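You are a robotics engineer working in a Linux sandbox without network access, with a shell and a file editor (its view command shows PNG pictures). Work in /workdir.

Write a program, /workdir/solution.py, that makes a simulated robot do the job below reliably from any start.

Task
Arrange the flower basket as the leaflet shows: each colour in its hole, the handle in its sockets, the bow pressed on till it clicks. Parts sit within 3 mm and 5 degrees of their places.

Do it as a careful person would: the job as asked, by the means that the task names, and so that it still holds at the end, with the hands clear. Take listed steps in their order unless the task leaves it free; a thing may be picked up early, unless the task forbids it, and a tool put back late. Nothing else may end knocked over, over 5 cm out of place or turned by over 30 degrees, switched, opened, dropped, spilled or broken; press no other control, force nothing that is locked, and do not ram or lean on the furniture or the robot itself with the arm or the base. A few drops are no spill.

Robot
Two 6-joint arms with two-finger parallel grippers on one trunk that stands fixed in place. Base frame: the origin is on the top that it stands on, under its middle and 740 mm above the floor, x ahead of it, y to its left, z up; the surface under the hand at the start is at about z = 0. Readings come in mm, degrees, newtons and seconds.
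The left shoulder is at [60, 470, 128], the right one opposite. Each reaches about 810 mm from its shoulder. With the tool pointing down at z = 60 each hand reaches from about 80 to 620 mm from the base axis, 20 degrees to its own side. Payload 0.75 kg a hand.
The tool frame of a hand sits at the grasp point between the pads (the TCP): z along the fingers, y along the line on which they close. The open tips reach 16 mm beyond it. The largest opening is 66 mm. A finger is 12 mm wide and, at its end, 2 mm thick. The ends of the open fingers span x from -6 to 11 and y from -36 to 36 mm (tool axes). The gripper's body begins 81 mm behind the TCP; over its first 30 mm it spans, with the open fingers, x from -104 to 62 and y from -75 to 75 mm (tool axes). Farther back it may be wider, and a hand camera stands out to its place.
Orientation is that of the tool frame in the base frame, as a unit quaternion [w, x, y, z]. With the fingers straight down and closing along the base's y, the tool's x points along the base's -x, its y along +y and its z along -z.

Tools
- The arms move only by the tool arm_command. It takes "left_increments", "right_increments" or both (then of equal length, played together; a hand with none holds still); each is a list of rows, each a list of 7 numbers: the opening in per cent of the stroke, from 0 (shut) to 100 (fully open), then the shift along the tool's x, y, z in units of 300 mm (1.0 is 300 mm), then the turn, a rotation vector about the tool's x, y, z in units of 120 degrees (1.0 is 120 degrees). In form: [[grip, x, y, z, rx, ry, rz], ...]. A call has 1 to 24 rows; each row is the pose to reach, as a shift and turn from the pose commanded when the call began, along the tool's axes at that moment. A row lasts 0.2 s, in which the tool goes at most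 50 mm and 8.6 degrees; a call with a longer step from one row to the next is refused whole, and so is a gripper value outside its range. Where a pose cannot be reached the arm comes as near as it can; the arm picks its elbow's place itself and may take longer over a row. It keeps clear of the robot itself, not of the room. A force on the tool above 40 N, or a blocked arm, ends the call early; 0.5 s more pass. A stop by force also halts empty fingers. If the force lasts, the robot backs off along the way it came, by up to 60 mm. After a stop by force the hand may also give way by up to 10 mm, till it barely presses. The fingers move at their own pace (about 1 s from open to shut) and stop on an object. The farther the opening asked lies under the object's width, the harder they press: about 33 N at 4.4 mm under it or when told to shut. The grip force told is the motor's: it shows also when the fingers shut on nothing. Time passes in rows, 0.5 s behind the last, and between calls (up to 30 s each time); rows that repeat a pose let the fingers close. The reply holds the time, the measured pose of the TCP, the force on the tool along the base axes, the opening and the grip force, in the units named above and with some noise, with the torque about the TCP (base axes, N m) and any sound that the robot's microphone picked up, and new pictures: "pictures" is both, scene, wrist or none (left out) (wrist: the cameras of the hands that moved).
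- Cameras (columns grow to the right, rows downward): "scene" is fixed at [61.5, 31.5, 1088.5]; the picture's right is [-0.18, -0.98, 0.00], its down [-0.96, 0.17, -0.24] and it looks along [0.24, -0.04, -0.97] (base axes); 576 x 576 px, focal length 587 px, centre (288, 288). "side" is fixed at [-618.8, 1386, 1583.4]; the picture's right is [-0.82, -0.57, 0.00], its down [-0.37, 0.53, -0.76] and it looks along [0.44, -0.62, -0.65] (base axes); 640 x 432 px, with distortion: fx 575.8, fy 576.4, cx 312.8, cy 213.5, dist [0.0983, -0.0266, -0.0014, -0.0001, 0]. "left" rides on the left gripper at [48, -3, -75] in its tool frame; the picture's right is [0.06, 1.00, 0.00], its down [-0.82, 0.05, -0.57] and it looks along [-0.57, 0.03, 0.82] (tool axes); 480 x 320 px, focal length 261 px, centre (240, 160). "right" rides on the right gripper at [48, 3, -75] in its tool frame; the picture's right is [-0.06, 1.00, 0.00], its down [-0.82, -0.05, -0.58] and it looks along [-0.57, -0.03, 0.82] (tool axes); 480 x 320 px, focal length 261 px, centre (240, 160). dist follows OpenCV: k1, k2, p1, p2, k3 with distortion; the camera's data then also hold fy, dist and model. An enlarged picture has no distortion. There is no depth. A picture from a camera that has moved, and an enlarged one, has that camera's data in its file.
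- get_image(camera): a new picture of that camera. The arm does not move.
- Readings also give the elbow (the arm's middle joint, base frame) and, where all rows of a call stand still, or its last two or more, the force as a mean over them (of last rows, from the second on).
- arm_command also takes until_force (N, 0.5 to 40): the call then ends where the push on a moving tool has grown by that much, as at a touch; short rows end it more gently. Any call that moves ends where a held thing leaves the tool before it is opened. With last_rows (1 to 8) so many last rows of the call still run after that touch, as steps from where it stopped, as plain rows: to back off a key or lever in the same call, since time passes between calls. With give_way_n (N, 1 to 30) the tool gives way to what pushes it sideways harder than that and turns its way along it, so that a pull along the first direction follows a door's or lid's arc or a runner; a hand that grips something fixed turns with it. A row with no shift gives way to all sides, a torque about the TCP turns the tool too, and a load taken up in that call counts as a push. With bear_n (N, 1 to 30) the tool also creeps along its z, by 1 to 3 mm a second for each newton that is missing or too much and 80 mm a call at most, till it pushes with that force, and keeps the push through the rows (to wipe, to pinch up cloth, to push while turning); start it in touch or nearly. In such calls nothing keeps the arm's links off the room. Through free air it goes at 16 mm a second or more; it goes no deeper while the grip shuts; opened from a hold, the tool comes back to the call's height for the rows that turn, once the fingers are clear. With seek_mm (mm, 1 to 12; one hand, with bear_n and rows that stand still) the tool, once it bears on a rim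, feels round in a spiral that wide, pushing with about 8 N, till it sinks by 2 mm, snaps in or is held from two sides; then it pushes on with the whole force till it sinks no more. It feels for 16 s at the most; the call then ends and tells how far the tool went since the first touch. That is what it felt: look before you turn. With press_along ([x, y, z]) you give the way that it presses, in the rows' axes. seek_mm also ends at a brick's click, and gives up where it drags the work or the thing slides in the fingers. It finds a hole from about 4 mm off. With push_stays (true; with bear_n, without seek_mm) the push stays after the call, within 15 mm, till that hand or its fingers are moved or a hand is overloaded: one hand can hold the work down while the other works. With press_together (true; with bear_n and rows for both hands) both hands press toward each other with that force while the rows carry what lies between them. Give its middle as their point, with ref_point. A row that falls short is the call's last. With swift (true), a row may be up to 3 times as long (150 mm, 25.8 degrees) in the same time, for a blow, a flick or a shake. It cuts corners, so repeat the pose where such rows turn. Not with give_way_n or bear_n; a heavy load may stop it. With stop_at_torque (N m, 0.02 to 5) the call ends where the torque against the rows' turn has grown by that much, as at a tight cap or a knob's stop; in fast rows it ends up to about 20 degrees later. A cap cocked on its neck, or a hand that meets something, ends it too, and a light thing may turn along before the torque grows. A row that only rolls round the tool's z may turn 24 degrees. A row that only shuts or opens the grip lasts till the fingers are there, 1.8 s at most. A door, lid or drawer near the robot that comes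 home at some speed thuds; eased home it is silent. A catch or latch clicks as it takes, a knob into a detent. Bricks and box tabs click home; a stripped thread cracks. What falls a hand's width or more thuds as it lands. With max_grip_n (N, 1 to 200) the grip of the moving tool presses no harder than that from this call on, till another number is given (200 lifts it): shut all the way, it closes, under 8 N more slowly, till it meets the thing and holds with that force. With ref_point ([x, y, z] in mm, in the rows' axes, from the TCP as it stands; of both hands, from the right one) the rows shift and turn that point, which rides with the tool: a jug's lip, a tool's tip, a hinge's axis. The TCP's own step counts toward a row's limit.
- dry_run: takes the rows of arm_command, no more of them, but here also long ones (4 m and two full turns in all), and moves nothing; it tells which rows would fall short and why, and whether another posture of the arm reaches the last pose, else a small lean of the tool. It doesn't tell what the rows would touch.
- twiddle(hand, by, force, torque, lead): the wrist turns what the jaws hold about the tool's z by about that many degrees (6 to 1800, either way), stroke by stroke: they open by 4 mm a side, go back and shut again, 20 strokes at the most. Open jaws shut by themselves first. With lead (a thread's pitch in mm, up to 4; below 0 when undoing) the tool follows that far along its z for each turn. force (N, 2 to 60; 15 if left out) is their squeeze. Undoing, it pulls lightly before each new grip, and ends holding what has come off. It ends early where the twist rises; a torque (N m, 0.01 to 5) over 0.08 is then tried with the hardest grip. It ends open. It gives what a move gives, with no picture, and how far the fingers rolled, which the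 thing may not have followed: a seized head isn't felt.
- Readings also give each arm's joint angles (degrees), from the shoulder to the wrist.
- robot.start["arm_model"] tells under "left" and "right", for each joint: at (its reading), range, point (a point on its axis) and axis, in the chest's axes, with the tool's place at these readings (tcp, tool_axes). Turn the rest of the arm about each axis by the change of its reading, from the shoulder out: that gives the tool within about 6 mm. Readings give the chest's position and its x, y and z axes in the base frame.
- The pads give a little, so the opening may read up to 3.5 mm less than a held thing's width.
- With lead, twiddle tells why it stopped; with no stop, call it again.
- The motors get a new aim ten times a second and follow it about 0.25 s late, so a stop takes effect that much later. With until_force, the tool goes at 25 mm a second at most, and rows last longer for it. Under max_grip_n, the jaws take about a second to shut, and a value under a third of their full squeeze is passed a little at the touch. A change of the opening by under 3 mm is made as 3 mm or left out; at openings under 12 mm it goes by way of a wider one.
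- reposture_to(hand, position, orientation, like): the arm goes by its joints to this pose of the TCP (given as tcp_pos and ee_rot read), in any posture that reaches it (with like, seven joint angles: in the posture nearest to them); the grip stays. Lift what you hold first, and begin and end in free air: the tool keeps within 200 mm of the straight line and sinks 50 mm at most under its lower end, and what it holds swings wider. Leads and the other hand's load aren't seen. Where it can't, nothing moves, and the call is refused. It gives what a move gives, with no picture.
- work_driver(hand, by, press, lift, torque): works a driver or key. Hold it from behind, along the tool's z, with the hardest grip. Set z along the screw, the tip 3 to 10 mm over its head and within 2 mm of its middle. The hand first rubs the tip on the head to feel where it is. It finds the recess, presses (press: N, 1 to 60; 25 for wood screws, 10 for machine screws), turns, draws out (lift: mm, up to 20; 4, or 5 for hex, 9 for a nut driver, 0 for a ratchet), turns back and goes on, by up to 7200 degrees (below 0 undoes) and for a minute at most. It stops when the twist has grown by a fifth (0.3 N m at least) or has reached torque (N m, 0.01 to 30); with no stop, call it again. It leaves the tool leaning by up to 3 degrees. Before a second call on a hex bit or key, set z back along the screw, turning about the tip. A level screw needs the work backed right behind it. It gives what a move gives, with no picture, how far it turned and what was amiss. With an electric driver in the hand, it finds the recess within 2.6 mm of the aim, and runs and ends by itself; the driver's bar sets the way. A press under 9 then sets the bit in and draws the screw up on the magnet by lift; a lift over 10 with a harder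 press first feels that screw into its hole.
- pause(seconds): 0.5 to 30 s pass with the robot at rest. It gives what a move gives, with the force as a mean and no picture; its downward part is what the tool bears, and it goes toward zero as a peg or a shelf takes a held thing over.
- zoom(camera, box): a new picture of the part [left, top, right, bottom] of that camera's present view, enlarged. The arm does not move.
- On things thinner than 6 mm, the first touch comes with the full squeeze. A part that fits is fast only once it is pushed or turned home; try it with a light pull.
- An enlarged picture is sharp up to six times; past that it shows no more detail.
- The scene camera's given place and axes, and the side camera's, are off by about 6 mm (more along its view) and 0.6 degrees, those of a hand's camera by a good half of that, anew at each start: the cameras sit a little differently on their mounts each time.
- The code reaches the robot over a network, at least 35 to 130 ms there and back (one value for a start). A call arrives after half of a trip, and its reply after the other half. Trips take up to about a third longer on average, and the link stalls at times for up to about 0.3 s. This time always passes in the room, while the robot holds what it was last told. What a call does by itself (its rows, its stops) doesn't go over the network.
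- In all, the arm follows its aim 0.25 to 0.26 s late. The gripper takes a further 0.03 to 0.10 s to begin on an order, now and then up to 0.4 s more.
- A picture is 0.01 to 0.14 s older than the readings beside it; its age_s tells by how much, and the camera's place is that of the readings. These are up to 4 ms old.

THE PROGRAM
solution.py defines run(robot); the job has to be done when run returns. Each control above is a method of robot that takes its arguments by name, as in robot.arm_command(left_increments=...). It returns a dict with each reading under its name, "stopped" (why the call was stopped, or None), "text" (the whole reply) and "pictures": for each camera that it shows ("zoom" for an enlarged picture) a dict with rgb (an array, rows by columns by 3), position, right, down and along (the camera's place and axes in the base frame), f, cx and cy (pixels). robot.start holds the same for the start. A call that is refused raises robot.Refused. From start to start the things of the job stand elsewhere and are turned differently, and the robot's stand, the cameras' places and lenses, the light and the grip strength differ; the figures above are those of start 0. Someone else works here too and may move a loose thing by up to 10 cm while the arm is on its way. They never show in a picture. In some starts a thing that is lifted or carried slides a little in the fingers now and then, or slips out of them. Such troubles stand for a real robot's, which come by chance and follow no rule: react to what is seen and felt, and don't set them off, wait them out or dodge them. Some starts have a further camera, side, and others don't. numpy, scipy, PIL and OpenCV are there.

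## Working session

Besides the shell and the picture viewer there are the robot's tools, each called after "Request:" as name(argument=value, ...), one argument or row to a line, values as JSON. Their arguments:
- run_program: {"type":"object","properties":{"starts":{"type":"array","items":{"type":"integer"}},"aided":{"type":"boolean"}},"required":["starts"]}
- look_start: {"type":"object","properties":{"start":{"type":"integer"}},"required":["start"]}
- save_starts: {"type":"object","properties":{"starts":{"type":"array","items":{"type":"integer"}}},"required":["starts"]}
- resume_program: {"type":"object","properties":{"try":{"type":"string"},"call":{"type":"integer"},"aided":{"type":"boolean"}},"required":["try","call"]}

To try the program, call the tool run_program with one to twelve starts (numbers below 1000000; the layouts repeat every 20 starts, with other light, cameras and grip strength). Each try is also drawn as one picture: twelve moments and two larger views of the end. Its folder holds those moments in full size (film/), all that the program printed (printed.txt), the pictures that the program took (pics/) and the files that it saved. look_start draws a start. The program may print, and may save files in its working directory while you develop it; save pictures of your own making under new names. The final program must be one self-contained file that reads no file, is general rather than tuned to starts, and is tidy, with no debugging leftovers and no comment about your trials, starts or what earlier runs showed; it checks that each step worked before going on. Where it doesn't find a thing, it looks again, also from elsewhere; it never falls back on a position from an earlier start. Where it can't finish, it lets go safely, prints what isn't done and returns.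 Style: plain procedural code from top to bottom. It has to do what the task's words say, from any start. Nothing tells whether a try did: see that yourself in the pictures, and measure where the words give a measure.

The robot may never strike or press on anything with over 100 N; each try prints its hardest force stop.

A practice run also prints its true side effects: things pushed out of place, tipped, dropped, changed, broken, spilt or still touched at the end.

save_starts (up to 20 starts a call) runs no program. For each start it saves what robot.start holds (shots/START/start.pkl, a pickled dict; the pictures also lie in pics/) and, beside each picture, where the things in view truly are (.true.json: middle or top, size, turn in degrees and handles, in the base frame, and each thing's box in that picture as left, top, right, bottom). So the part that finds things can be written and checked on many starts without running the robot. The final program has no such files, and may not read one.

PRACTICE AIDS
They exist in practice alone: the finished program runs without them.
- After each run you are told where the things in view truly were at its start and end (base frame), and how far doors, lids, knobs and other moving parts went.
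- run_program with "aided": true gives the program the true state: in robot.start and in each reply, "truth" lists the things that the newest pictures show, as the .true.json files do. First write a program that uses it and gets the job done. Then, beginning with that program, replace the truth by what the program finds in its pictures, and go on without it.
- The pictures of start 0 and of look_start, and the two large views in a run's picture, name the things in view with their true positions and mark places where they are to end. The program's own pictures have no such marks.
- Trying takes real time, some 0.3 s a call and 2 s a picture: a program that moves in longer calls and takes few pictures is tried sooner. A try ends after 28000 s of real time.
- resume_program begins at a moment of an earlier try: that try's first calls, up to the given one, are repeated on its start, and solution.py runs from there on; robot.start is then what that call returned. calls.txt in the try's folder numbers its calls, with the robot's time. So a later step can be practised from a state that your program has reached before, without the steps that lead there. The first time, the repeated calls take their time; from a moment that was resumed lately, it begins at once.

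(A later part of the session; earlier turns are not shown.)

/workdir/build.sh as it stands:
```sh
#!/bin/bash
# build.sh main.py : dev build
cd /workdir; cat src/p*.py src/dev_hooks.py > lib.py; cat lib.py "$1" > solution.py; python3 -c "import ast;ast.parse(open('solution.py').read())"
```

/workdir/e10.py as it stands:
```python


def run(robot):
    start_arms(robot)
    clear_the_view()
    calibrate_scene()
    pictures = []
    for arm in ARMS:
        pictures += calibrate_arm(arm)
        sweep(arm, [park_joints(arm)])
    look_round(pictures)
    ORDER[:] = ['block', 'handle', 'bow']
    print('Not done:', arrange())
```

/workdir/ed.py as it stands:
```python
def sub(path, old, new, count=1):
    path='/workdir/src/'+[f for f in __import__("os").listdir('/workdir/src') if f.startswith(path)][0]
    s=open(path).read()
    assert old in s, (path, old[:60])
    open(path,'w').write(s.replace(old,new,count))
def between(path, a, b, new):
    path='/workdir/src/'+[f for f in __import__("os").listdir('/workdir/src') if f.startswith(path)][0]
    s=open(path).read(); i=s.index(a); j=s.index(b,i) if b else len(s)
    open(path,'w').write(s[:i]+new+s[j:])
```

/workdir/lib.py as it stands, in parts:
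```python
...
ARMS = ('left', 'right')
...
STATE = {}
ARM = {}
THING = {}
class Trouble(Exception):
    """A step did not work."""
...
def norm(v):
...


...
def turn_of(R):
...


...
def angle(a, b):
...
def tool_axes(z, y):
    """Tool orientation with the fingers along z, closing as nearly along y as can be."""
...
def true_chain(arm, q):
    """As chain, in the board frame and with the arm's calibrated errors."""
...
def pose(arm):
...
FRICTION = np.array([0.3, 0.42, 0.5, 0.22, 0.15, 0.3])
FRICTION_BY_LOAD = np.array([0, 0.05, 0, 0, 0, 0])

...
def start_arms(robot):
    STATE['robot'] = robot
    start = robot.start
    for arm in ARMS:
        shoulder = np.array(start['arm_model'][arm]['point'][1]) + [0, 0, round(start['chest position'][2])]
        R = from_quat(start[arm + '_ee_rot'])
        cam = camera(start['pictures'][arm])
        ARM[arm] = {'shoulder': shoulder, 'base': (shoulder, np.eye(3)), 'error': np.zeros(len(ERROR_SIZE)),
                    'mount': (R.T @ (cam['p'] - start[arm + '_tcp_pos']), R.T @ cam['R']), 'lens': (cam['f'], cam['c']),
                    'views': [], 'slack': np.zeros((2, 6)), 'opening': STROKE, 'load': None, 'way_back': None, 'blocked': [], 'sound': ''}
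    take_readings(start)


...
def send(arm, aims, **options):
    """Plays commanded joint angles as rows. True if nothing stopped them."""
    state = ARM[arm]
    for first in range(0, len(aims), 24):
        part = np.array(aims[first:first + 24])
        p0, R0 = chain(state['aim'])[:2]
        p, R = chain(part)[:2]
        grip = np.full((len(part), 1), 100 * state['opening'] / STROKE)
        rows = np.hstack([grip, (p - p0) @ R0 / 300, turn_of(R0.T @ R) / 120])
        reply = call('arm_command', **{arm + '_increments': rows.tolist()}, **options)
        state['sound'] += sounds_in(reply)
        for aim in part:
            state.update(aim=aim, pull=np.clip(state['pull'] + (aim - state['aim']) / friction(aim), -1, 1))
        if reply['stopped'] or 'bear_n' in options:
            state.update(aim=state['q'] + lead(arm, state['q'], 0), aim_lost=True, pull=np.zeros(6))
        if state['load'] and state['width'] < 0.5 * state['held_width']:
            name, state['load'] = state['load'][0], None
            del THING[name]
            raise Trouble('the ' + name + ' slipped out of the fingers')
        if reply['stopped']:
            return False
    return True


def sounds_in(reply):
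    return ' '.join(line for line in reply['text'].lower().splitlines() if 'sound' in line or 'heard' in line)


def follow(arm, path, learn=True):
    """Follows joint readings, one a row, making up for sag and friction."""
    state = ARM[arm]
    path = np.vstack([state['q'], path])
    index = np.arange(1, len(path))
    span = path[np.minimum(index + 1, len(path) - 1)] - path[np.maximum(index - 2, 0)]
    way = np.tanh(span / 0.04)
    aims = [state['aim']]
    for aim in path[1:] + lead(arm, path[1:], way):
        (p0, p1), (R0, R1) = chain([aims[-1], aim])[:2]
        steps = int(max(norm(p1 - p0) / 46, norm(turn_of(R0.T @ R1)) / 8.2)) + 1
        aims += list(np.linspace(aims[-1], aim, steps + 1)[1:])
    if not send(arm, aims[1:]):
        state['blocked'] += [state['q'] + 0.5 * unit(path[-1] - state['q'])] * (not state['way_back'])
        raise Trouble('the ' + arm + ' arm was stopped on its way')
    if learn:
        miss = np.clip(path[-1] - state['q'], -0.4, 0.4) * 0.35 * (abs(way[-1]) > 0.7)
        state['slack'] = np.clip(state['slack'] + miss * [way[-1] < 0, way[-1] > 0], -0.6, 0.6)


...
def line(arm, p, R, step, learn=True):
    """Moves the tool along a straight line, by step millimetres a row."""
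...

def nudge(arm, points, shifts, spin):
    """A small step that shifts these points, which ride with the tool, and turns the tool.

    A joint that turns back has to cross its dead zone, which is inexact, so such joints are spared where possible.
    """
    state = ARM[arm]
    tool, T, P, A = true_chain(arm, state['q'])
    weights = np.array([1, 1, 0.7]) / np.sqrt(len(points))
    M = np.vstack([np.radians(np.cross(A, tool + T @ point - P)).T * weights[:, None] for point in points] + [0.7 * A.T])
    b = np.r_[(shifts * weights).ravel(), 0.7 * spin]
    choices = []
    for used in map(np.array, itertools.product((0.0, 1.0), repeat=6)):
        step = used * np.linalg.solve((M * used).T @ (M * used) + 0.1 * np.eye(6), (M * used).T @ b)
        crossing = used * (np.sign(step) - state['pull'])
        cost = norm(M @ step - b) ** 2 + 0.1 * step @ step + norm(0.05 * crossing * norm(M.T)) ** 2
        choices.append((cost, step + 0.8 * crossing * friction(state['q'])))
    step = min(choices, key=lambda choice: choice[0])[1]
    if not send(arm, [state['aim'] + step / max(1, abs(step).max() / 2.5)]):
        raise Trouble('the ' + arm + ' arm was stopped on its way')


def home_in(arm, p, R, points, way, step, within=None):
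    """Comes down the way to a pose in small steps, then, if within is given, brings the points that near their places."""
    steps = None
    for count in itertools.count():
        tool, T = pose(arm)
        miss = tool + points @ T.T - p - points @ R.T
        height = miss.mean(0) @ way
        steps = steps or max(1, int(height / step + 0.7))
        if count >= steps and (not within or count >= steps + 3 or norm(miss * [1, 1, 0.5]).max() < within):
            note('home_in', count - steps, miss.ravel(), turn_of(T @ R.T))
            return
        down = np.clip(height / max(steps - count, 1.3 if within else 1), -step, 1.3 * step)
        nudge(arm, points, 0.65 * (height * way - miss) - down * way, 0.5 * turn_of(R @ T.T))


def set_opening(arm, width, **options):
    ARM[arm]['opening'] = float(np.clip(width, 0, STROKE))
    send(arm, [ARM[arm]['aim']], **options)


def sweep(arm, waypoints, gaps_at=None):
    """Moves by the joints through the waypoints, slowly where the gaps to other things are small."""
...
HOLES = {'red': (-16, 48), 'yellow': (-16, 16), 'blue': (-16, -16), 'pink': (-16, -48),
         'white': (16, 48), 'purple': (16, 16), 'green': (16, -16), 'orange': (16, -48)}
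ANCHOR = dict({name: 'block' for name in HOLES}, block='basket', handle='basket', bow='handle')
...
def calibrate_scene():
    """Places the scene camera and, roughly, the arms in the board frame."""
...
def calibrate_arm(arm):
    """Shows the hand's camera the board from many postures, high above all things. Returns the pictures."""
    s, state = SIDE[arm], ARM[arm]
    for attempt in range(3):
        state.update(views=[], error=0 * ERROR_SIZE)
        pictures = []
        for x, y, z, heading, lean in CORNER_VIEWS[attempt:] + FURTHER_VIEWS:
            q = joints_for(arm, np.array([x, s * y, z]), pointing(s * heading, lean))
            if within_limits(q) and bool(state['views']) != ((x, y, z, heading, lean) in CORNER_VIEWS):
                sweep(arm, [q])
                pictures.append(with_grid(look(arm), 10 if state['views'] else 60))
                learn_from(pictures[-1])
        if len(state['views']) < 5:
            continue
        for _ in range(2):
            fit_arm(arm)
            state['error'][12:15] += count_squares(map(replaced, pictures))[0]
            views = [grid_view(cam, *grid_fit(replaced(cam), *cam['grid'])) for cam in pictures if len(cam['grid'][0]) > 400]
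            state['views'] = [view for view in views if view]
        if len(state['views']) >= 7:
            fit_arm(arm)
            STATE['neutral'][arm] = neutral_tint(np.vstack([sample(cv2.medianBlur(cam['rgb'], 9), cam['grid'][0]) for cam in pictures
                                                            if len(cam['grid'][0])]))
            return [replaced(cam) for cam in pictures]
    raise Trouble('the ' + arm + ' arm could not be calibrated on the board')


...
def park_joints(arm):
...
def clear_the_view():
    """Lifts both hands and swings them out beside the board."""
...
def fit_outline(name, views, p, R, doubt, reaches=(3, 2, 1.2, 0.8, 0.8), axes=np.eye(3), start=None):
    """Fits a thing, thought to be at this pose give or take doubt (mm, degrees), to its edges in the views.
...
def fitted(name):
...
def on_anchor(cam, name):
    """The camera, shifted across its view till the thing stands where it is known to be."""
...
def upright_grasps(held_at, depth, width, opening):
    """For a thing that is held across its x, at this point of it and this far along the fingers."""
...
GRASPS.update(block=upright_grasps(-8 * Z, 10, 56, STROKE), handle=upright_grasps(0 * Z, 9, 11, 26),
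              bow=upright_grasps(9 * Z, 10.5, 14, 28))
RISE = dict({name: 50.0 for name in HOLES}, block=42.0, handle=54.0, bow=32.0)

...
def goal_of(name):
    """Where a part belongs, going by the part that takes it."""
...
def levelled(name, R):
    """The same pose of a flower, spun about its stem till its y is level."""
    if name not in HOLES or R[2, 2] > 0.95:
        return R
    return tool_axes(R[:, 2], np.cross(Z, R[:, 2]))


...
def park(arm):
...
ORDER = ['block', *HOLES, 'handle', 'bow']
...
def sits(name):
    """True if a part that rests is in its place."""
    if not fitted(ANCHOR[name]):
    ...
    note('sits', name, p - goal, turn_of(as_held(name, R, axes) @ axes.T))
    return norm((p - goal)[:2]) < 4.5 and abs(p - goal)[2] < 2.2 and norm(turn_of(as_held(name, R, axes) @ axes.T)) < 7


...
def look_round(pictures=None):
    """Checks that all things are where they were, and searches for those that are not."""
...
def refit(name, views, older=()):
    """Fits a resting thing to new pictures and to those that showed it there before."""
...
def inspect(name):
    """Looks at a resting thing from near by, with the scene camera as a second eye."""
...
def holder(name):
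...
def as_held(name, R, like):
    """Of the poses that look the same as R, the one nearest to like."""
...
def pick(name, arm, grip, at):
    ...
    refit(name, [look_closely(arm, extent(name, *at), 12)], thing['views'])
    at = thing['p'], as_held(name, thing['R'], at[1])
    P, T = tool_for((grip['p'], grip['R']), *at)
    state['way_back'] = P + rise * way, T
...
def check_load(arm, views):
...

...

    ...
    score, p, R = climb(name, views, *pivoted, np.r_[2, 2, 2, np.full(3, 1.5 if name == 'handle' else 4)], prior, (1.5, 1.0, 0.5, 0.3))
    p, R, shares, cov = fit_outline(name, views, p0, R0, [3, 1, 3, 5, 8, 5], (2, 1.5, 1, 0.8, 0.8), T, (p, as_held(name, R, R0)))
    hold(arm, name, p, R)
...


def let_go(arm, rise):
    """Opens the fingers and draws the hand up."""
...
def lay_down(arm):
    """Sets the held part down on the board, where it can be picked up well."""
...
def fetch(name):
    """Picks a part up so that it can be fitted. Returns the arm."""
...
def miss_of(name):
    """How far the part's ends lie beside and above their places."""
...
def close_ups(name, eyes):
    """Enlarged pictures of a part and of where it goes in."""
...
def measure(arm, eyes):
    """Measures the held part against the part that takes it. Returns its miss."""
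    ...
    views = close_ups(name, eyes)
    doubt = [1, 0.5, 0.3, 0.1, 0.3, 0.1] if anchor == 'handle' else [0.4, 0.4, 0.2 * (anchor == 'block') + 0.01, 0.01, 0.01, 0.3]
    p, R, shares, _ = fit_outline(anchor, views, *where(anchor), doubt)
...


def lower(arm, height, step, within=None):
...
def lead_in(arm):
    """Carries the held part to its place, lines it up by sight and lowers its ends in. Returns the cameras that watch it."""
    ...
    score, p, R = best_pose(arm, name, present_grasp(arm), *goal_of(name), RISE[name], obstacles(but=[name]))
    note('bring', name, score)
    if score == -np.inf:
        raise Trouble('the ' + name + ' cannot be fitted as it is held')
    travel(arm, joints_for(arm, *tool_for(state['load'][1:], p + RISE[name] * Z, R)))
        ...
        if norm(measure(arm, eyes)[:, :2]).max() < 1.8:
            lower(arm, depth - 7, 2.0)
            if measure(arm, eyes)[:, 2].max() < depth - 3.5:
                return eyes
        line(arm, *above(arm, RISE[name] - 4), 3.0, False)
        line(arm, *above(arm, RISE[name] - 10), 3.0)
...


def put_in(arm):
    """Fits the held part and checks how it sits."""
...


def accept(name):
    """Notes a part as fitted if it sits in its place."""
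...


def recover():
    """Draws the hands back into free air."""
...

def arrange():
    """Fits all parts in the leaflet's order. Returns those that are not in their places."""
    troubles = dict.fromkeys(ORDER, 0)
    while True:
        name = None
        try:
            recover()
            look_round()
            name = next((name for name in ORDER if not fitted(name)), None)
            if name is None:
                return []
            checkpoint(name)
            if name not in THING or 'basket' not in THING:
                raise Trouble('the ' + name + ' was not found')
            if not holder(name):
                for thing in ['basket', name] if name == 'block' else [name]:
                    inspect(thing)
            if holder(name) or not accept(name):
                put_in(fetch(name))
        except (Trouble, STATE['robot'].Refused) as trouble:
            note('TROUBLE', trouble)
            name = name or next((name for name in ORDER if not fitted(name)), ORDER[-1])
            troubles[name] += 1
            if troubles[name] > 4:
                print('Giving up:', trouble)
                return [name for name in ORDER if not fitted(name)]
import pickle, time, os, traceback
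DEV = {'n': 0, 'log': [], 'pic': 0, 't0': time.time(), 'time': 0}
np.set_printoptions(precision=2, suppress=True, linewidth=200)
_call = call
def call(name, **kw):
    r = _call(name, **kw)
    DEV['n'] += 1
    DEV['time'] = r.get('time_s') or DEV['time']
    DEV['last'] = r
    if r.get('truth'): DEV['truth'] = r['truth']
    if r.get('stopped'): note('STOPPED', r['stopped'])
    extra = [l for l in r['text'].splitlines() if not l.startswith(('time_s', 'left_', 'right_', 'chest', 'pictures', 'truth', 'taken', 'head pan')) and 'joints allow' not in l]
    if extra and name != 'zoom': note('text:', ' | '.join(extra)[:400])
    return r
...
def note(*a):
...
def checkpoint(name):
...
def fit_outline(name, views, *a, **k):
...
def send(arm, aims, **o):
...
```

```bash
cd /workdir && cat > /tmp/e.py <<'E'
import sys; sys.path.insert(0,'/workdir')
from ed import *
sub('p1',"FRICTION_BY_LOAD = ","COMPLIANCE = np.array([1.4, 0.3, 0.42, 5.0, 2.0, 5.0])\nFRICTION_BY_LOAD = ")
sub('p1',"def nudge(arm, points, shifts, spin):","def nudge(arm, points, shifts, spin, lever):")
sub('p1','''turns the tool.

''','''turns the tool; a degree counts as lever millimetres.

''')
sub('p1',"+ [0.7 * A.T])","+ [lever * A.T])")
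sub('p1',"0.7 * spin]","lever * spin]")
between('p1',"    steps = None\n","def set_opening","""    steps, lever = None, max(0.7, norm(points).max() / 100)
    for count in itertools.count():
        tool, T = pose(arm)
        miss, spin = tool + points @ T.T - p - points @ R.T, turn_of(R @ T.T)
        height = miss.mean(0) @ way
        steps = steps or max(1, int(height / step + 0.7))
        error = max(norm(miss * [1, 1, 0.5]).max(), norm(spin) * lever / 2)
        if count >= steps and (not within or count >= steps + 5 or error < within * (1 + 0.12 * (count - steps))):
            note('home_in', count - steps, miss.ravel(), -spin)
            return
        down = np.clip(height / max(steps - count, 1.3 if within else 1), -step, 1.3 * step)
        nudge(arm, points, 0.65 * (height * way - miss) - down * way, 0.55 * spin, lever)


def press(arm, point, travel):
    \"\"\"Pushes straight down with this point of the tool, ever harder, till a click is heard or the point has sunk this far.\"\"\"
    state = ARM[arm]
    tool, T, P, A = true_chain(arm, state['q'])
    per_newton = COMPLIANCE * np.cross(A, P - tool - T @ point)[:, 2] / 1000
    rest, first = state['aim'], state['force'][2]
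    for force in range(4, 50, 3):
        if state['clicked'] or tool[2] - pose(arm)[0][2] > travel or state['force'][2] > min(first + 30, 34):
            break
        if not send(arm, [rest + force * per_newton]):
            return
        note('press', force, pose(arm)[0] - tool, turn_of(pose(arm)[1] @ T.T), state['force'], state['width'])
    send(arm, np.linspace(state['aim'], rest, 7)[1:])


""")
sub('p1',"        state['sound'] += sounds_in(reply)\n","        state['clicked'] |= any('snap' in text or 'click' in text for text in reply['text'].splitlines() if 'heard' in text)\n")
between('p1',"def sounds_in","def follow","")
sub('p1',"'sound': ''}","'clicked': False}")
sub('p5',"""    if name not in HOLES or R[2, 2] > 0.95:
        return R
    return tool_axes(R[:, 2], np.cross(Z, R[:, 2]))
""","""    if name == 'bow':
        return tool_axes(Z - R[2, 1] * R[:, 1], R[:, 1])
    if name not in HOLES or R[2, 2] > 0.95:
        return R
    return tool_axes(R[:, 2], np.cross(Z, R[:, 2]))
""")
sub('p5',"The same pose of a flower, spun about its stem till its y is level.","The pose of a flower or the bow, spun about its long axis till the fingers would close level on it.")
sub('p5',"""              bow=upright_grasps(9 * Z, 10.5, 14, 28))
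""","""              bow=upright_grasps(9 * Z, 10.5, 14, 26) + [dict(grip, merit=grip['merit'] - 3) for grip in upright_grasps(9 * Z, 14, 14, 22)])
""")
sub('p6',"as_held(name, thing['R'], at[1])\n    P, T","as_held(name, levelled(name, thing['R']), at[1])\n    P, T")
sub('p6',"""    p, R, shares, cov = fit_outline(name, views, p0, R0, [3, 1, 3, 5, 8, 5], (2""","""    doubt = [3, 0.5, 3, 1.5, 8, 5] if name == 'bow' else [3, 1, 3, 5, 8, 5]
    p, R, shares, _ = fit_outline(name, views, p0, R0, doubt, (2""")
sub('p6',"doubt = [1, 0.5, 0.3, 0.1, 0.3, 0.1] if anchor","doubt = [1.5, 1, 1, 0.3, 0.5, 0.3] if anchor")
sub('p6',"""            lower(arm, depth - 7, 2.0)
            if measure(arm, eyes)[:, 2].max() < depth - 3.5:
                return eyes
""","""            for _ in range(2):
                lower(arm, depth - 7, 2.0)
                sunk = depth - measure(arm, eyes)[:, 2].max()
                if sunk > 3.5 or state['clicked']:
                    return eyes
                if sunk < 1.5:
                    break
""")
sub('p6',"""    note('bring', name, score)
""","""    note('bring', name, score)
    state['clicked'] = False
""")
sub('p6',"< 1.8:\n            for _","< (2.2 if name == 'handle' else 1.8):\n            for _")
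between('p6',"def put_in(arm)","def accept(",'''def click_on(arm):
    """Presses the bow on till it clicks: in the grip or, if it slides there, with the shut fingertips."""
    state = ARM[arm]
    set_opening(arm, 0, max_grip_n=200)
    press(arm, state['load'][1], 9.0)
    let_go(arm, 30)
    if not state['clicked']:
        set_opening(arm, 0)
        state['way_back'] = tool, T = pose(arm)
        tips = np.array([3, 0, 16.5])
        home_in(arm, goal_of('bow')[0] + 22 * Z - T @ tips, T, tips[None], Z, 4.0, 1.2)
        home_in(arm, goal_of('bow')[0] + 17 * Z - T @ tips, T, tips[None], Z, 3.0)
        press(arm, tips, 10.0)
        line(arm, tool, T, 6.0)
        state['way_back'] = None
        set_opening(arm, 30)
    STATE['clicked'] = state['clicked']


def put_in(arm):
    """Fits the held part and checks how it sits."""
    name = ARM[arm]['load'][0]
    eyes = lead_in(arm)
    checkpoint(name + '_in')
    lower(arm, 2.0 if name in (*HOLES, 'bow') else -1.0, 3.5)
    note('down', miss_of(name).ravel(), ARM[arm]['force'])
    click_on(arm) if name == 'bow' else let_go(arm, 40)
    refit(name, [on_anchor(cam, ANCHOR[name]) for cam in close_ups(name, eyes)])
    if not accept(name):
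        raise Trouble('the ' + name + ' does not sit in its place')


''')
sub('p6',"""    return norm((p - goal)[:2]) < 4.5 and abs(p - goal)[2] < 2.2 and norm(turn_of(as_held(name, R, axes) @ axes.T)) < 7
""","""    if name == 'bow':
        return STATE['clicked'] and norm(p - goal) < 8
    tilt = angle(R[:, 2], axes[:, 2])
    return norm((p - goal)[:2]) < 4.5 and abs(p - goal)[2] < 2.4 and tilt < (7 if name in HOLES else 2.5)
""")
sub('p1',"    STATE['robot'] = robot\n","    STATE.update(robot=robot, clicked=False)\n")
between('p6',"def arrange():",None,'''def arrange():
    """Fits all parts in the leaflet's order, each with a few tries."""
    troubles = dict.fromkeys(ORDER, 0)
    while True:
        try:
            recover()
            look_round()
            if not undone():
                return
            name = undone()[0]
            checkpoint(name)
            for thing in ['basket', name] if name == 'block' else [name]:
                if thing not in THING:
                    raise Trouble('the ' + thing + ' was not found')
                if not holder(name):
                    inspect(thing)
            if holder(name) or not accept(name):
                put_in(fetch(name))
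        except (Trouble, STATE['robot'].Refused) as trouble:
            note('TROUBLE', trouble)
            name = (undone() or ORDER)[0]
            troubles[name] += 1
            if troubles[name] > 5:
                raise


def undone():
    return [name for name in ORDER if not fitted(name)]


def withdraw():
    """Sets down whatever the hands still hold, and takes them out of the way."""
    for arm in ARMS:
        for step in (recover, lambda: ARM[arm]['load'] and lay_down(arm), lambda: 'pole' in STATE and park(arm)):
            try:
                step()
            except (Trouble, STATE['robot'].Refused) as trouble:
                print('While withdrawing:', trouble)
''')
E
python3 /tmp/e.py; cat > main.py <<'E'


def run(robot):
    start_arms(robot)
    try:
        clear_the_view()
        calibrate_scene()
        pictures = []
        for arm in ARMS:
            pictures += calibrate_arm(arm)
            sweep(arm, [park_joints(arm)])
        look_round(pictures)
        arrange()
    except (Trouble, robot.Refused) as trouble:
        print('Stopped:', trouble)
        withdraw()
    print('Not done: ' + ', '.join(undone()) if undone() else 'The basket is arranged.')
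E
sed "s/        arrange()/        ORDER[:] = ['block', 'handle', 'bow']\n        arrange()/" main.py > e10.py; ./build.sh e10.py; cat t11.py both.sh
```

```text
from dv import *
import sys
for s in map(int,sys.argv[1:]):
    restore(None,'runs/'+base_run(s)+'ck_cal.pkl'); set_truth(s); out=[]; t0=time.time()
    for a in ARMS:
        if len(ARM[a]['views'])<9: ARM[a]['error']*=0
    for name in ORDER:
        txt=name[:3]+':'
        for k in range(3):
            plan=plan_pick(name)
            if not plan: txt+='NONE'; break
            sc,arm,g,at,ready=plan
            pitch=np.degrees(np.arctan2(-g['R'][0,2],-g['R'][2,2]))
            txt+='%s%d%s(%.0f)'%(arm[0],round(pitch),('' if abs(g['R'][1,2])<.01 else 'k') if g['width']>10 else 'c' if g['width']>6 else 's',sc)
            if ready: break
            _,p,R=best_rest(arm,name,g,resting_places(name,fitting_grasps(name)))
            txt+='>'; THING[name].update(p=p,R=R)
        if name in HOLES and STEM[name]<70 or 'NONE' in txt or '>' in txt or name in('handle','bow'): out.append(txt)
        p,R=goal_of(name); THING[name].update(p=p,R=R,fitted=True)
    print(s,'%.0fs'%(time.time()-t0),' '.join(out),flush=True)
export OMP_NUM_THREADS=1 OPENBLAS_NUM_THREADS=1
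python3 $1 0 1 2 3 4 5 6 7 8 9 > o1.txt 2>&1 & python3 $1 10 11 12 13 14 15 16 17 18 19 > o2.txt 2>&1; wait; cat o1.txt o2.txt
[ -n "$2" ] && python3 -c "
from dv import *
sheet([np.array(Image.open(f'pics/a{k}.png')) for k in (0,10)],1)"
```

Request:
run_program(
  starts=[8,2,5,13,1,12],
)

```text
start 8: the program ran to its end; ended at 452 s after 409 calls; force stops 0; side effects: none; picture: runs/023_start8/film.png
truly, at the start (base frame, mm): stem block middle [319.0, 329.0, 24.0], turned -176.0 degrees; red bud bunch middle [477.0, 397.0, 12.0], turned -20.0 degrees; yellow bud bunch middle [492.0, -323.0, 12.0], turned -28.0 degrees; blue bud bunch middle [549.0, -266.0, 8.0], turned -26.0 degrees; pink bud bunch middle [501.0, 113.0, 12.0], turned -78.0 degrees; white bud bunch middle [421.0, 225.0, 61.0], turned -90.0 degrees; purple bud bunch middle [421.0, -270.0, 61.0], turned -90.0 degrees; green bud bunch middle [419.0, 334.0, 61.0], turned -90.0 degrees; orange bud bunch middle [421.0, -160.0, 61.0], turned -90.0 degrees; basket handle middle [310.0, -245.0, 97.0], turned -90.0 degrees; ribbon bow middle [202.0, -229.0, 14.0], turned 177.0 degrees; cane flower basket middle [345.0, 5.0, 32.0], turned -90.0 degrees; grey parts board middle [345.0, 5.0, 19.0], turned -90.0 degrees; basket leaflet middle [630.0, 5.0, 133.0], turned -90.0 degrees
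truly, at the end (base frame, mm): stem block middle [345.0, 5.0, 46.0], turned 90.0 degrees; red bud bunch middle [477.0, 397.0, 12.0], turned -20.0 degrees; yellow bud bunch middle [492.0, -323.0, 12.0], turned -28.0 degrees; blue bud bunch middle [549.0, -266.0, 8.0], turned -26.0 degrees; pink bud bunch middle [501.0, 113.0, 12.0], turned -78.0 degrees; white bud bunch middle [421.0, 225.0, 61.0], turned -90.0 degrees; purple bud bunch middle [421.0, -270.0, 61.0], turned -90.0 degrees; green bud bunch middle [419.0, 334.0, 61.0], turned -90.0 degrees; orange bud bunch middle [421.0, -160.0, 61.0], turned -90.0 degrees; basket handle middle [345.0, 5.0, 113.0], turned -90.0 degrees; ribbon bow middle [345.0, 5.0, 198.0], turned 90.0 degrees
The basket is arranged.

start 2: the program ran to its end; ended at 593 s after 493 calls; force stops 0; side effects: none; picture: runs/023_start2/film.png
truly, at the start (base frame, mm): stem block middle [236.0, 267.0, 24.0], turned -79.0 degrees; red bud bunch middle [426.0, 270.0, 14.0], turned 144.0 degrees; yellow bud bunch middle [409.0, -386.0, 12.0], turned -133.0 degrees; blue bud bunch middle [425.0, -241.0, 16.0], turned 131.0 degrees; pink bud bunch middle [421.0, -35.0, 14.0], turned -144.0 degrees; white bud bunch middle [371.0, 225.0, 61.0], turned -90.0 degrees; purple bud bunch middle [371.0, -270.0, 61.0], turned -90.0 degrees; green bud bunch middle [369.0, 334.0, 61.0], turned -90.0 degrees; orange bud bunch middle [371.0, -160.0, 61.0], turned -90.0 degrees; basket handle middle [260.0, -245.0, 97.0], turned -90.0 degrees; ribbon bow middle [58.0, -174.0, 8.0], turned 161.0 degrees; cane flower basket middle [295.0, 5.0, 32.0], turned -90.0 degrees; grey parts board middle [295.0, 5.0, 19.0], turned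 -90.0 degrees; basket leaflet middle [581.0, 38.0, 133.0], turned -91.0 degrees
truly, at the end (base frame, mm): stem block middle [295.0, 5.0, 46.0], turned -90.0 degrees; red bud bunch middle [426.0, 270.0, 14.0], turned 144.0 degrees; yellow bud bunch middle [409.0, -386.0, 12.0], turned -133.0 degrees; blue bud bunch middle [425.0, -241.0, 16.0], turned 131.0 degrees; pink bud bunch middle [421.0, -35.0, 14.0], turned -144.0 degrees; white bud bunch middle [371.0, 225.0, 61.0], turned -90.0 degrees; purple bud bunch middle [371.0, -270.0, 61.0], turned -90.0 degrees; green bud bunch middle [369.0, 334.0, 61.0], turned -90.0 degrees; orange bud bunch middle [371.0, -160.0, 61.0], turned -90.0 degrees; basket handle middle [295.0, 5.0, 113.0], turned -90.0 degrees; ribbon bow middle [295.0, 5.0, 198.0], turned -90.0 degrees
The basket is arranged.

start 5: the program ran to its end; ended at 663 s after 658 calls; force stops 0; side effects: none; picture: runs/023_start5/film.png
truly, at the start (base frame, mm): stem block middle [276.0, 278.0, 24.0], turned 142.0 degrees; red bud bunch middle [453.0, 404.0, 12.0], turned -19.0 degrees; yellow bud bunch middle [357.0, -305.0, 14.0], turned 119.0 degrees; blue bud bunch middle [497.0, -358.0, 12.0], turned -44.0 degrees; pink bud bunch middle [459.0, 115.0, 14.0], turned -51.0 degrees; white bud bunch middle [421.0, 225.0, 61.0], turned -90.0 degrees; purple bud bunch middle [421.0, -270.0, 61.0], turned -90.0 degrees; green bud bunch middle [419.0, 334.0, 61.0], turned -90.0 degrees; orange bud bunch middle [421.0, -160.0, 61.0], turned -90.0 degrees; basket handle middle [310.0, -245.0, 97.0], turned -90.0 degrees; ribbon bow middle [97.0, -146.0, 8.0], turned -106.0 degrees; cane flower basket middle [345.0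, 5.0, 32.0], turned -90.0 degrees; grey parts board middle [345.0, 5.0, 19.0], turned -90.0 degrees; basket leaflet middle [620.0, 10.0, 133.0], turned -93.0 degrees
truly, at the end (base frame, mm): stem block middle [345.0, 5.0, 46.0], turned 90.0 degrees; red bud bunch middle [453.0, 404.0, 12.0], turned -18.0 degrees; yellow bud bunch middle [357.0, -305.0, 14.0], turned 119.0 degrees; blue bud bunch middle [497.0, -358.0, 12.0], turned -44.0 degrees; pink bud bunch middle [459.0, 115.0, 14.0], turned -51.0 degrees; white bud bunch middle [421.0, 225.0, 61.0], turned -90.0 degrees; purple bud bunch middle [421.0, -270.0, 61.0], turned -90.0 degrees; green bud bunch middle [419.0, 334.0, 61.0], turned -90.0 degrees; orange bud bunch middle [421.0, -160.0, 61.0], turned -90.0 degrees; basket handle middle [345.0, 5.0, 113.0], turned -90.0 degrees; ribbon bow middle [345.0, 5.0, 198.0], turned 90.0 degrees
The basket is arranged.

start 13: the program ran to its end; ended at 458 s after 405 calls; force stops 0; side effects: none; picture: runs/023_start13/film.png
truly, at the start (base frame, mm): stem block middle [282.0, 334.0, 24.0], turned -122.0 degrees; red bud bunch middle [302.0, 179.0, 14.0], turned 161.0 degrees; yellow bud bunch middle [459.0, -398.0, 10.0], turned 24.0 degrees; blue bud bunch middle [298.0, -369.0, 14.0], turned 92.0 degrees; pink bud bunch middle [483.0, 53.0, 11.0], turned 99.0 degrees; white bud bunch middle [421.0, 225.0, 61.0], turned -90.0 degrees; purple bud bunch middle [421.0, -270.0, 61.0], turned -90.0 degrees; green bud bunch middle [419.0, 334.0, 61.0], turned -90.0 degrees; orange bud bunch middle [421.0, -160.0, 61.0], turned -90.0 degrees; basket handle middle [310.0, -245.0, 97.0], turned -90.0 degrees; ribbon bow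 middle [234.0, -278.0, 14.0], turned 110.0 degrees; cane flower basket middle [345.0, 5.0, 32.0], turned -90.0 degrees; grey parts board middle [345.0, 5.0, 19.0], turned -90.0 degrees; basket leaflet middle [630.0, 5.0, 133.0], turned -90.0 degrees
truly, at the end (base frame, mm): stem block middle [345.0, 5.0, 46.0], turned -90.0 degrees; red bud bunch middle [302.0, 179.0, 14.0], turned 161.0 degrees; yellow bud bunch middle [459.0, -398.0, 10.0], turned 24.0 degrees; blue bud bunch middle [298.0, -369.0, 14.0], turned 92.0 degrees; pink bud bunch middle [483.0, 53.0, 11.0], turned 99.0 degrees; white bud bunch middle [421.0, 225.0, 61.0], turned -90.0 degrees; purple bud bunch middle [421.0, -270.0, 61.0], turned -90.0 degrees; green bud bunch middle [419.0, 334.0, 61.0], turned -90.0 degrees; orange bud bunch middle [421.0, -160.0, 61.0], turned -90.0 degrees; basket handle middle [345.0, 5.0, 113.0], turned -90.0 degrees; ribbon bow middle [345.0, 5.0, 198.0], turned -89.0 degrees
The basket is arranged.

start 1: the program ran to its end; ended at 504 s after 491 calls; force stops 0; side effects: none; picture: runs/023_start1/film.png
truly, at the start (base frame, mm): stem block middle [302.0, 318.0, 24.0], turned 151.0 degrees; red bud bunch middle [478.0, 331.0, 13.0], turned 87.0 degrees; yellow bud bunch middle [386.0, -316.0, 14.0], turned -11.0 degrees; blue bud bunch middle [444.0, -363.0, 14.0], turned -75.0 degrees; pink bud bunch middle [463.0, 191.0, 14.0], turned 137.0 degrees; white bud bunch middle [421.0, 225.0, 61.0], turned -90.0 degrees; purple bud bunch middle [421.0, -270.0, 61.0], turned -90.0 degrees; green bud bunch middle [419.0, 334.0, 61.0], turned -90.0 degrees; orange bud bunch middle [421.0, -160.0, 61.0], turned -90.0 degrees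; basket handle middle [310.0, -245.0, 97.0], turned -90.0 degrees; ribbon bow middle [251.0, -274.0, 14.0], turned 46.0 degrees; cane flower basket middle [345.0, 5.0, 32.0], turned -90.0 degrees; grey parts board middle [345.0, 5.0, 19.0], turned -90.0 degrees; basket leaflet middle [622.0, 24.0, 133.0], turned -88.0 degrees
truly, at the end (base frame, mm): stem block middle [345.0, 5.0, 46.0], turned 90.0 degrees; red bud bunch middle [478.0, 331.0, 13.0], turned 87.0 degrees; yellow bud bunch middle [386.0, -316.0, 14.0], turned -11.0 degrees; blue bud bunch middle [444.0, -363.0, 14.0], turned -75.0 degrees; pink bud bunch middle [463.0, 191.0, 14.0], turned 137.0 degrees; white bud bunch middle [421.0, 225.0, 61.0], turned -90.0 degrees; purple bud bunch middle [421.0, -270.0, 61.0], turned -90.0 degrees; green bud bunch middle [419.0, 334.0, 61.0], turned -90.0 degrees; orange bud bunch middle [421.0, -160.0, 61.0], turned -90.0 degrees; basket handle middle [345.0, 5.0, 113.0], turned -90.0 degrees; ribbon bow middle [345.0, 5.0, 198.0], turned 90.0 degrees
The basket is arranged.

start 12: the program ran to its end; ended at 369 s after 343 calls; force stops 0; side effects: none; picture: runs/023_start12/film.png
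truly, at the start (base frame, mm): stem block middle [262.0, 320.0, 24.0], turned -170.0 degrees; red bud bunch middle [229.0, 139.0, 14.0], turned 9.0 degrees; yellow bud bunch middle [342.0, -370.0, 14.0], turned 90.0 degrees; blue bud bunch middle [308.0, -280.0, 14.0], turned 20.0 degrees; pink bud bunch middle [450.0, 55.0, 12.0], turned -28.0 degrees; white bud bunch middle [371.0, 225.0, 61.0], turned -90.0 degrees; purple bud bunch middle [371.0, -270.0, 61.0], turned -90.0 degrees; green bud bunch middle [369.0, 334.0, 61.0], turned -90.0 degrees; orange bud bunch middle [371.0, -160.0, 61.0], turned -90.0 degrees; basket handle middle [260.0, -245.0, 97.0], turned -90.0 degrees; ribbon bow middle [107.0, -168.0, 8.0], turned 56.0 degrees; cane flower basket middle [295.0, 5.0, 32.0], turned -90.0 degrees; grey parts board middle [295.0, 5.0, 19.0], turned -90.0 degrees; basket leaflet middle [580.0, 5.0, 133.0], turned -90.0 degrees
truly, at the end (base frame, mm): stem block middle [296.0, 4.0, 46.0], turned 90.0 degrees; red bud bunch middle [229.0, 139.0, 14.0], turned 9.0 degrees; yellow bud bunch middle [342.0, -370.0, 14.0], turned 90.0 degrees; blue bud bunch middle [308.0, -280.0, 14.0], turned 20.0 degrees; pink bud bunch middle [450.0, 55.0, 12.0], turned -28.0 degrees; white bud bunch middle [371.0, 225.0, 61.0], turned -90.0 degrees; purple bud bunch middle [371.0, -270.0, 61.0], turned -90.0 degrees; green bud bunch middle [369.0, 334.0, 61.0], turned -90.0 degrees; orange bud bunch middle [371.0, -160.0, 61.0], turned -90.0 degrees; basket handle middle [295.0, 5.0, 113.0], turned -90.0 degrees; ribbon bow middle [295.0, 5.0, 198.0], turned 90.0 degrees
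The basket is arranged.
```

```bash
cd /workdir && ls && wc -l src/*.py main.py && cat build.sh lg both.sh && ls runs | tail -8
```

```text
all.txt
bak
both.sh
build.sh
colours.pkl
dev.py
dv.py
e1.py
e10.py
e11.py
e2.py
e3.py
e4.py
e5.py
e6.py
e7.py
e8.py
e9.py
ed.py
explib.py
kin.py
lg
lib.py
main.py
mont.py
o1.txt
o2.txt
obs.pkl
pics
runs
shots
solution.py
src
start0
t1.py
t10.py
t11.py
t12.py
t13.py
t14.py
t15.py
t16.py
t17.py
t18.py
t19.py
t2.py
t20.py
t21.py
t22.py
t23.py
t24.py
t25.py
t26.py
t27.py
t28.py
t29.py
t3.py
t30.py
t31.py
t32.py
t33.py
t34.py
t4.py
t5.py
t6.py
t7.py
t8.py
t9.py
vis.py
   47 src/dev_hooks.py
  181 src/p0_base.py
  189 src/p1_motion.py
  236 src/p2_shapes.py
  425 src/p3_camera.py
  299 src/p4_seeing.py
  270 src/p5_planning.py
  441 src/p6_skills.py
   17 main.py
 2105 total
#!/bin/bash
# build.sh main.py : dev build
cd /workdir; cat src/p*.py src/dev_hooks.py > lib.py; cat lib.py "$1" > solution.py; python3 -c "import ast;ast.parse(open('solution.py').read())"
#!/bin/bash
# lg RUN [pattern]
cat runs/$1*/log.txt | grep -v 'survey\|text: taken' | grep -E "${2:-.}" | cut -c1-${3:-230}
export OMP_NUM_THREADS=1 OPENBLAS_NUM_THREADS=1
python3 $1 0 1 2 3 4 5 6 7 8 9 > o1.txt 2>&1 & python3 $1 10 11 12 13 14 15 16 17 18 19 > o2.txt 2>&1; wait; cat o1.txt o2.txt
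[ -n "$2" ] && python3 -c "
from dv import *
sheet([np.array(Image.open(f'pics/a{k}.png')) for k in (0,10)],1)"
022_start2
022_start5
023_start1
023_start12
023_start13
023_start2
023_start5
023_start8
```

```bash
cd /workdir && for s in 5 2; do echo == $s; ./lg 023_start$s 'TROUBLE|miss |press|sits|heard' 170 | tail -40; done
```

```text
== 5
[253 267s] miss [ 0.2   4.03 23.89 -0.68  4.02 25.51]
[259 272s] miss [-0.66  0.64 42.01  0.01  0.64 42.08]
[264 274s] miss [ 0.28  0.23 41.9  -0.06  0.23 41.7 ]
[277 283s] miss [-0.98  0.46 22.97  0.03  0.46 22.5 ]
[287 289s] miss [ 0.39 -0.1  14.4  -0.02 -0.11 12.72]
[298 298s] sits handle [-1.85  1.56  3.45] [-0.43 -0.66 -0.37]
[298 298s] TROUBLE the handle does not sit in its place
[311 316s] sits handle [-0.62  2.61  4.78] [-0.44 -0.41 -0.3 ]
[339 352s] miss [-2.96 -1.79 41.02 -3.48 -1.79 41.13]
[344 354s] miss [ 0.07 -0.8  40.98  0.79 -0.79 41.28]
[361 366s] miss [-0.67 -0.29 22.81  0.04 -0.29 22.14]
[371 372s] miss [-0.67 -0.02 17.03 -0.71 -0.02 16.5 ]
[377 378s] miss [ 0.97 -0.24 44.42 -0.25 -0.24 44.6 ]
[382 380s] miss [ 1.35 -0.09 42.06  1.46 -0.09 42.63]
[394 388s] miss [-0.42 -0.53 23.12  0.6  -0.52 22.65]
[404 395s] miss [-0.38  0.66 12.78 -0.83  0.68 10.23]
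[415 404s] sits handle [-0.7   0.16  2.55] [ 0.01 -0.71  0.13]
[415 404s] TROUBLE the handle does not sit in its place
[428 422s] sits handle [-0.8   0.72  2.49] [-0.48 -0.26 -0.18]
[458 460s] miss [-1.32  1.59 43.75 -2.74  1.6  42.51]
[463 462s] miss [-0.84  0.45 42.82 -0.67  0.45 42.94]
[475 470s] miss [-0.76 -0.04 23.99  0.13 -0.04 23.05]
[485 476s] miss [-0.93  0.25 11.69 -0.48  0.27  9.51]
[496 486s] sits handle [-1.42  0.06  3.45] [ 0.   -0.85  0.71]
[496 486s] TROUBLE the handle does not sit in its place
[509 504s] sits handle [-0.8   1.    2.44] [-0.72 -0.23 -0.08]
[535 539s] miss [-1.78  0.8  46.2  -2.59  0.83 43.42]
[540 541s] miss [ 0.63 -1.59 42.58  0.48 -1.59 42.65]
[555 552s] miss [ 0.62  0.37 22.32  1.36  0.38 23.  ]
[565 558s] miss [-0.15  0.26 12.67  0.05  0.26 13.1 ]
[576 568s] sits handle [-0.35 -0.32  1.6 ] [ 0.36 -1.02  0.21]
[589 587s] sits bow [-248.17 -150.22 -190.91] [  0.62   4.1  -17.03]
[619 625s] miss [-1.85 -0.94 23.57]
[629 632s] miss [ 0.74 -0.7  11.25]
[637 637s] miss [0.98 0.2  2.56]
[640 641s] press 4 [-4.05 -0.19 -1.41] [-0.75 -0.11  0.54] [2.7 5.  6.5] 13.9
[641 642s] press 7 [-4.9  -0.39 -1.41] [-0.94 -0.34  0.67] [2.9 4.9 9.7] 13.9
[642 642s] text: heard: snap
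[642 642s] press 10 [-5.95 -0.73 -2.36] [-1.32 -0.39  0.87] [ 2.6  7.  12.3] 13.9
[649 649s] sits bow [-0.07 -0.21 -0.76] [-1.   -0.63 -0.26]
== 2
[118 140s] sits block [-59.15 261.83 -21.94] [-0.16  0.3  10.93]
[125 157s] TROUBLE the block is not where it was
[183 248s] sits block [-87.19 201.13 -21.92] [-0.25  0.21 14.04]
[211 294s] miss [-0.54  1.01 30.37 -0.63  1.02 29.01]
[217 298s] miss [-0.08  0.22 23.36 -0.11  0.22 22.67]
[226 303s] miss [ 0.17  0.18 10.21 -0.04  0.18  9.84]
[235 311s] sits block [ 0.08  0.28 -0.31] [-0.14  0.09 -0.06]
[248 332s] sits handle [ -35.33 -249.84  -13.59] [-0.21 -0.09 -0.12]
[275 370s] miss [-0.13 -0.59 43.57 -0.65 -0.59 43.32]
[280 372s] miss [-1.36 -0.87 42.06 -1.26 -0.87 41.92]
[292 380s] miss [ 0.16  0.1  22.98  0.68  0.09 21.6 ]
[302 386s] miss [-0.13  0.26 11.22  0.17  0.26 11.02]
[313 395s] sits handle [0.7  0.5  2.61] [ 0.13  0.35 -0.39]
[313 395s] TROUBLE the handle does not sit in its place
[326 416s] sits handle [ 0.86 -0.7   2.69] [ 0.35  0.03 -0.21]
[353 451s] miss [ 0.36 -0.42 45.94 -0.82 -0.45 42.9 ]
[358 454s] miss [-1.4   0.   42.63 -3.78 -0.03 40.97]
[375 466s] miss [ 1.82  3.49 21.7   2.35  3.42 26.37]
[381 472s] miss [-1.94 -1.81 39.01 -2.27 -1.82 37.81]
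[386 474s] miss [-1.27 -0.76 40.55 -1.39 -0.76 40.08]
[398 482s] miss [ 0.33 -0.6  23.75 -0.29 -0.61 22.6 ]
[408 488s] miss [ 0.47  0.68 12.82  1.17  0.67 11.88]
[419 498s] sits handle [-0.35  1.9   2.33] [-0.47 -0.26 -0.11]
[432 519s] sits bow [-236.05 -179.92 -191.13] [ 0.61  0.47 70.82]
[458 557s] miss [-0.14  0.11 20.27]
[464 561s] miss [-0.47  0.09 12.88]
[472 566s] miss [-0.25 -0.33  2.35]
[475 570s] press 4 [-0.01 -1.3  -1.7 ] [-0.42  0.03 -0.06] [2.1 5.8 4.4] 13.8
[476 570s] press 7 [ 0.34 -1.14 -2.64] [-0.45 -0.18 -0.16] [3.4 7.6 9.8] 13.8
[477 571s] text: heard: snap
[477 571s] press 10 [-0.32 -1.85 -2.75] [-0.76 -0.36 -0.07] [ 1.8  6.5 10.2] 13.8
[484 578s] sits bow [-0.1  -0.56 -0.79] [ 0.69  1.97 -0.48]
```

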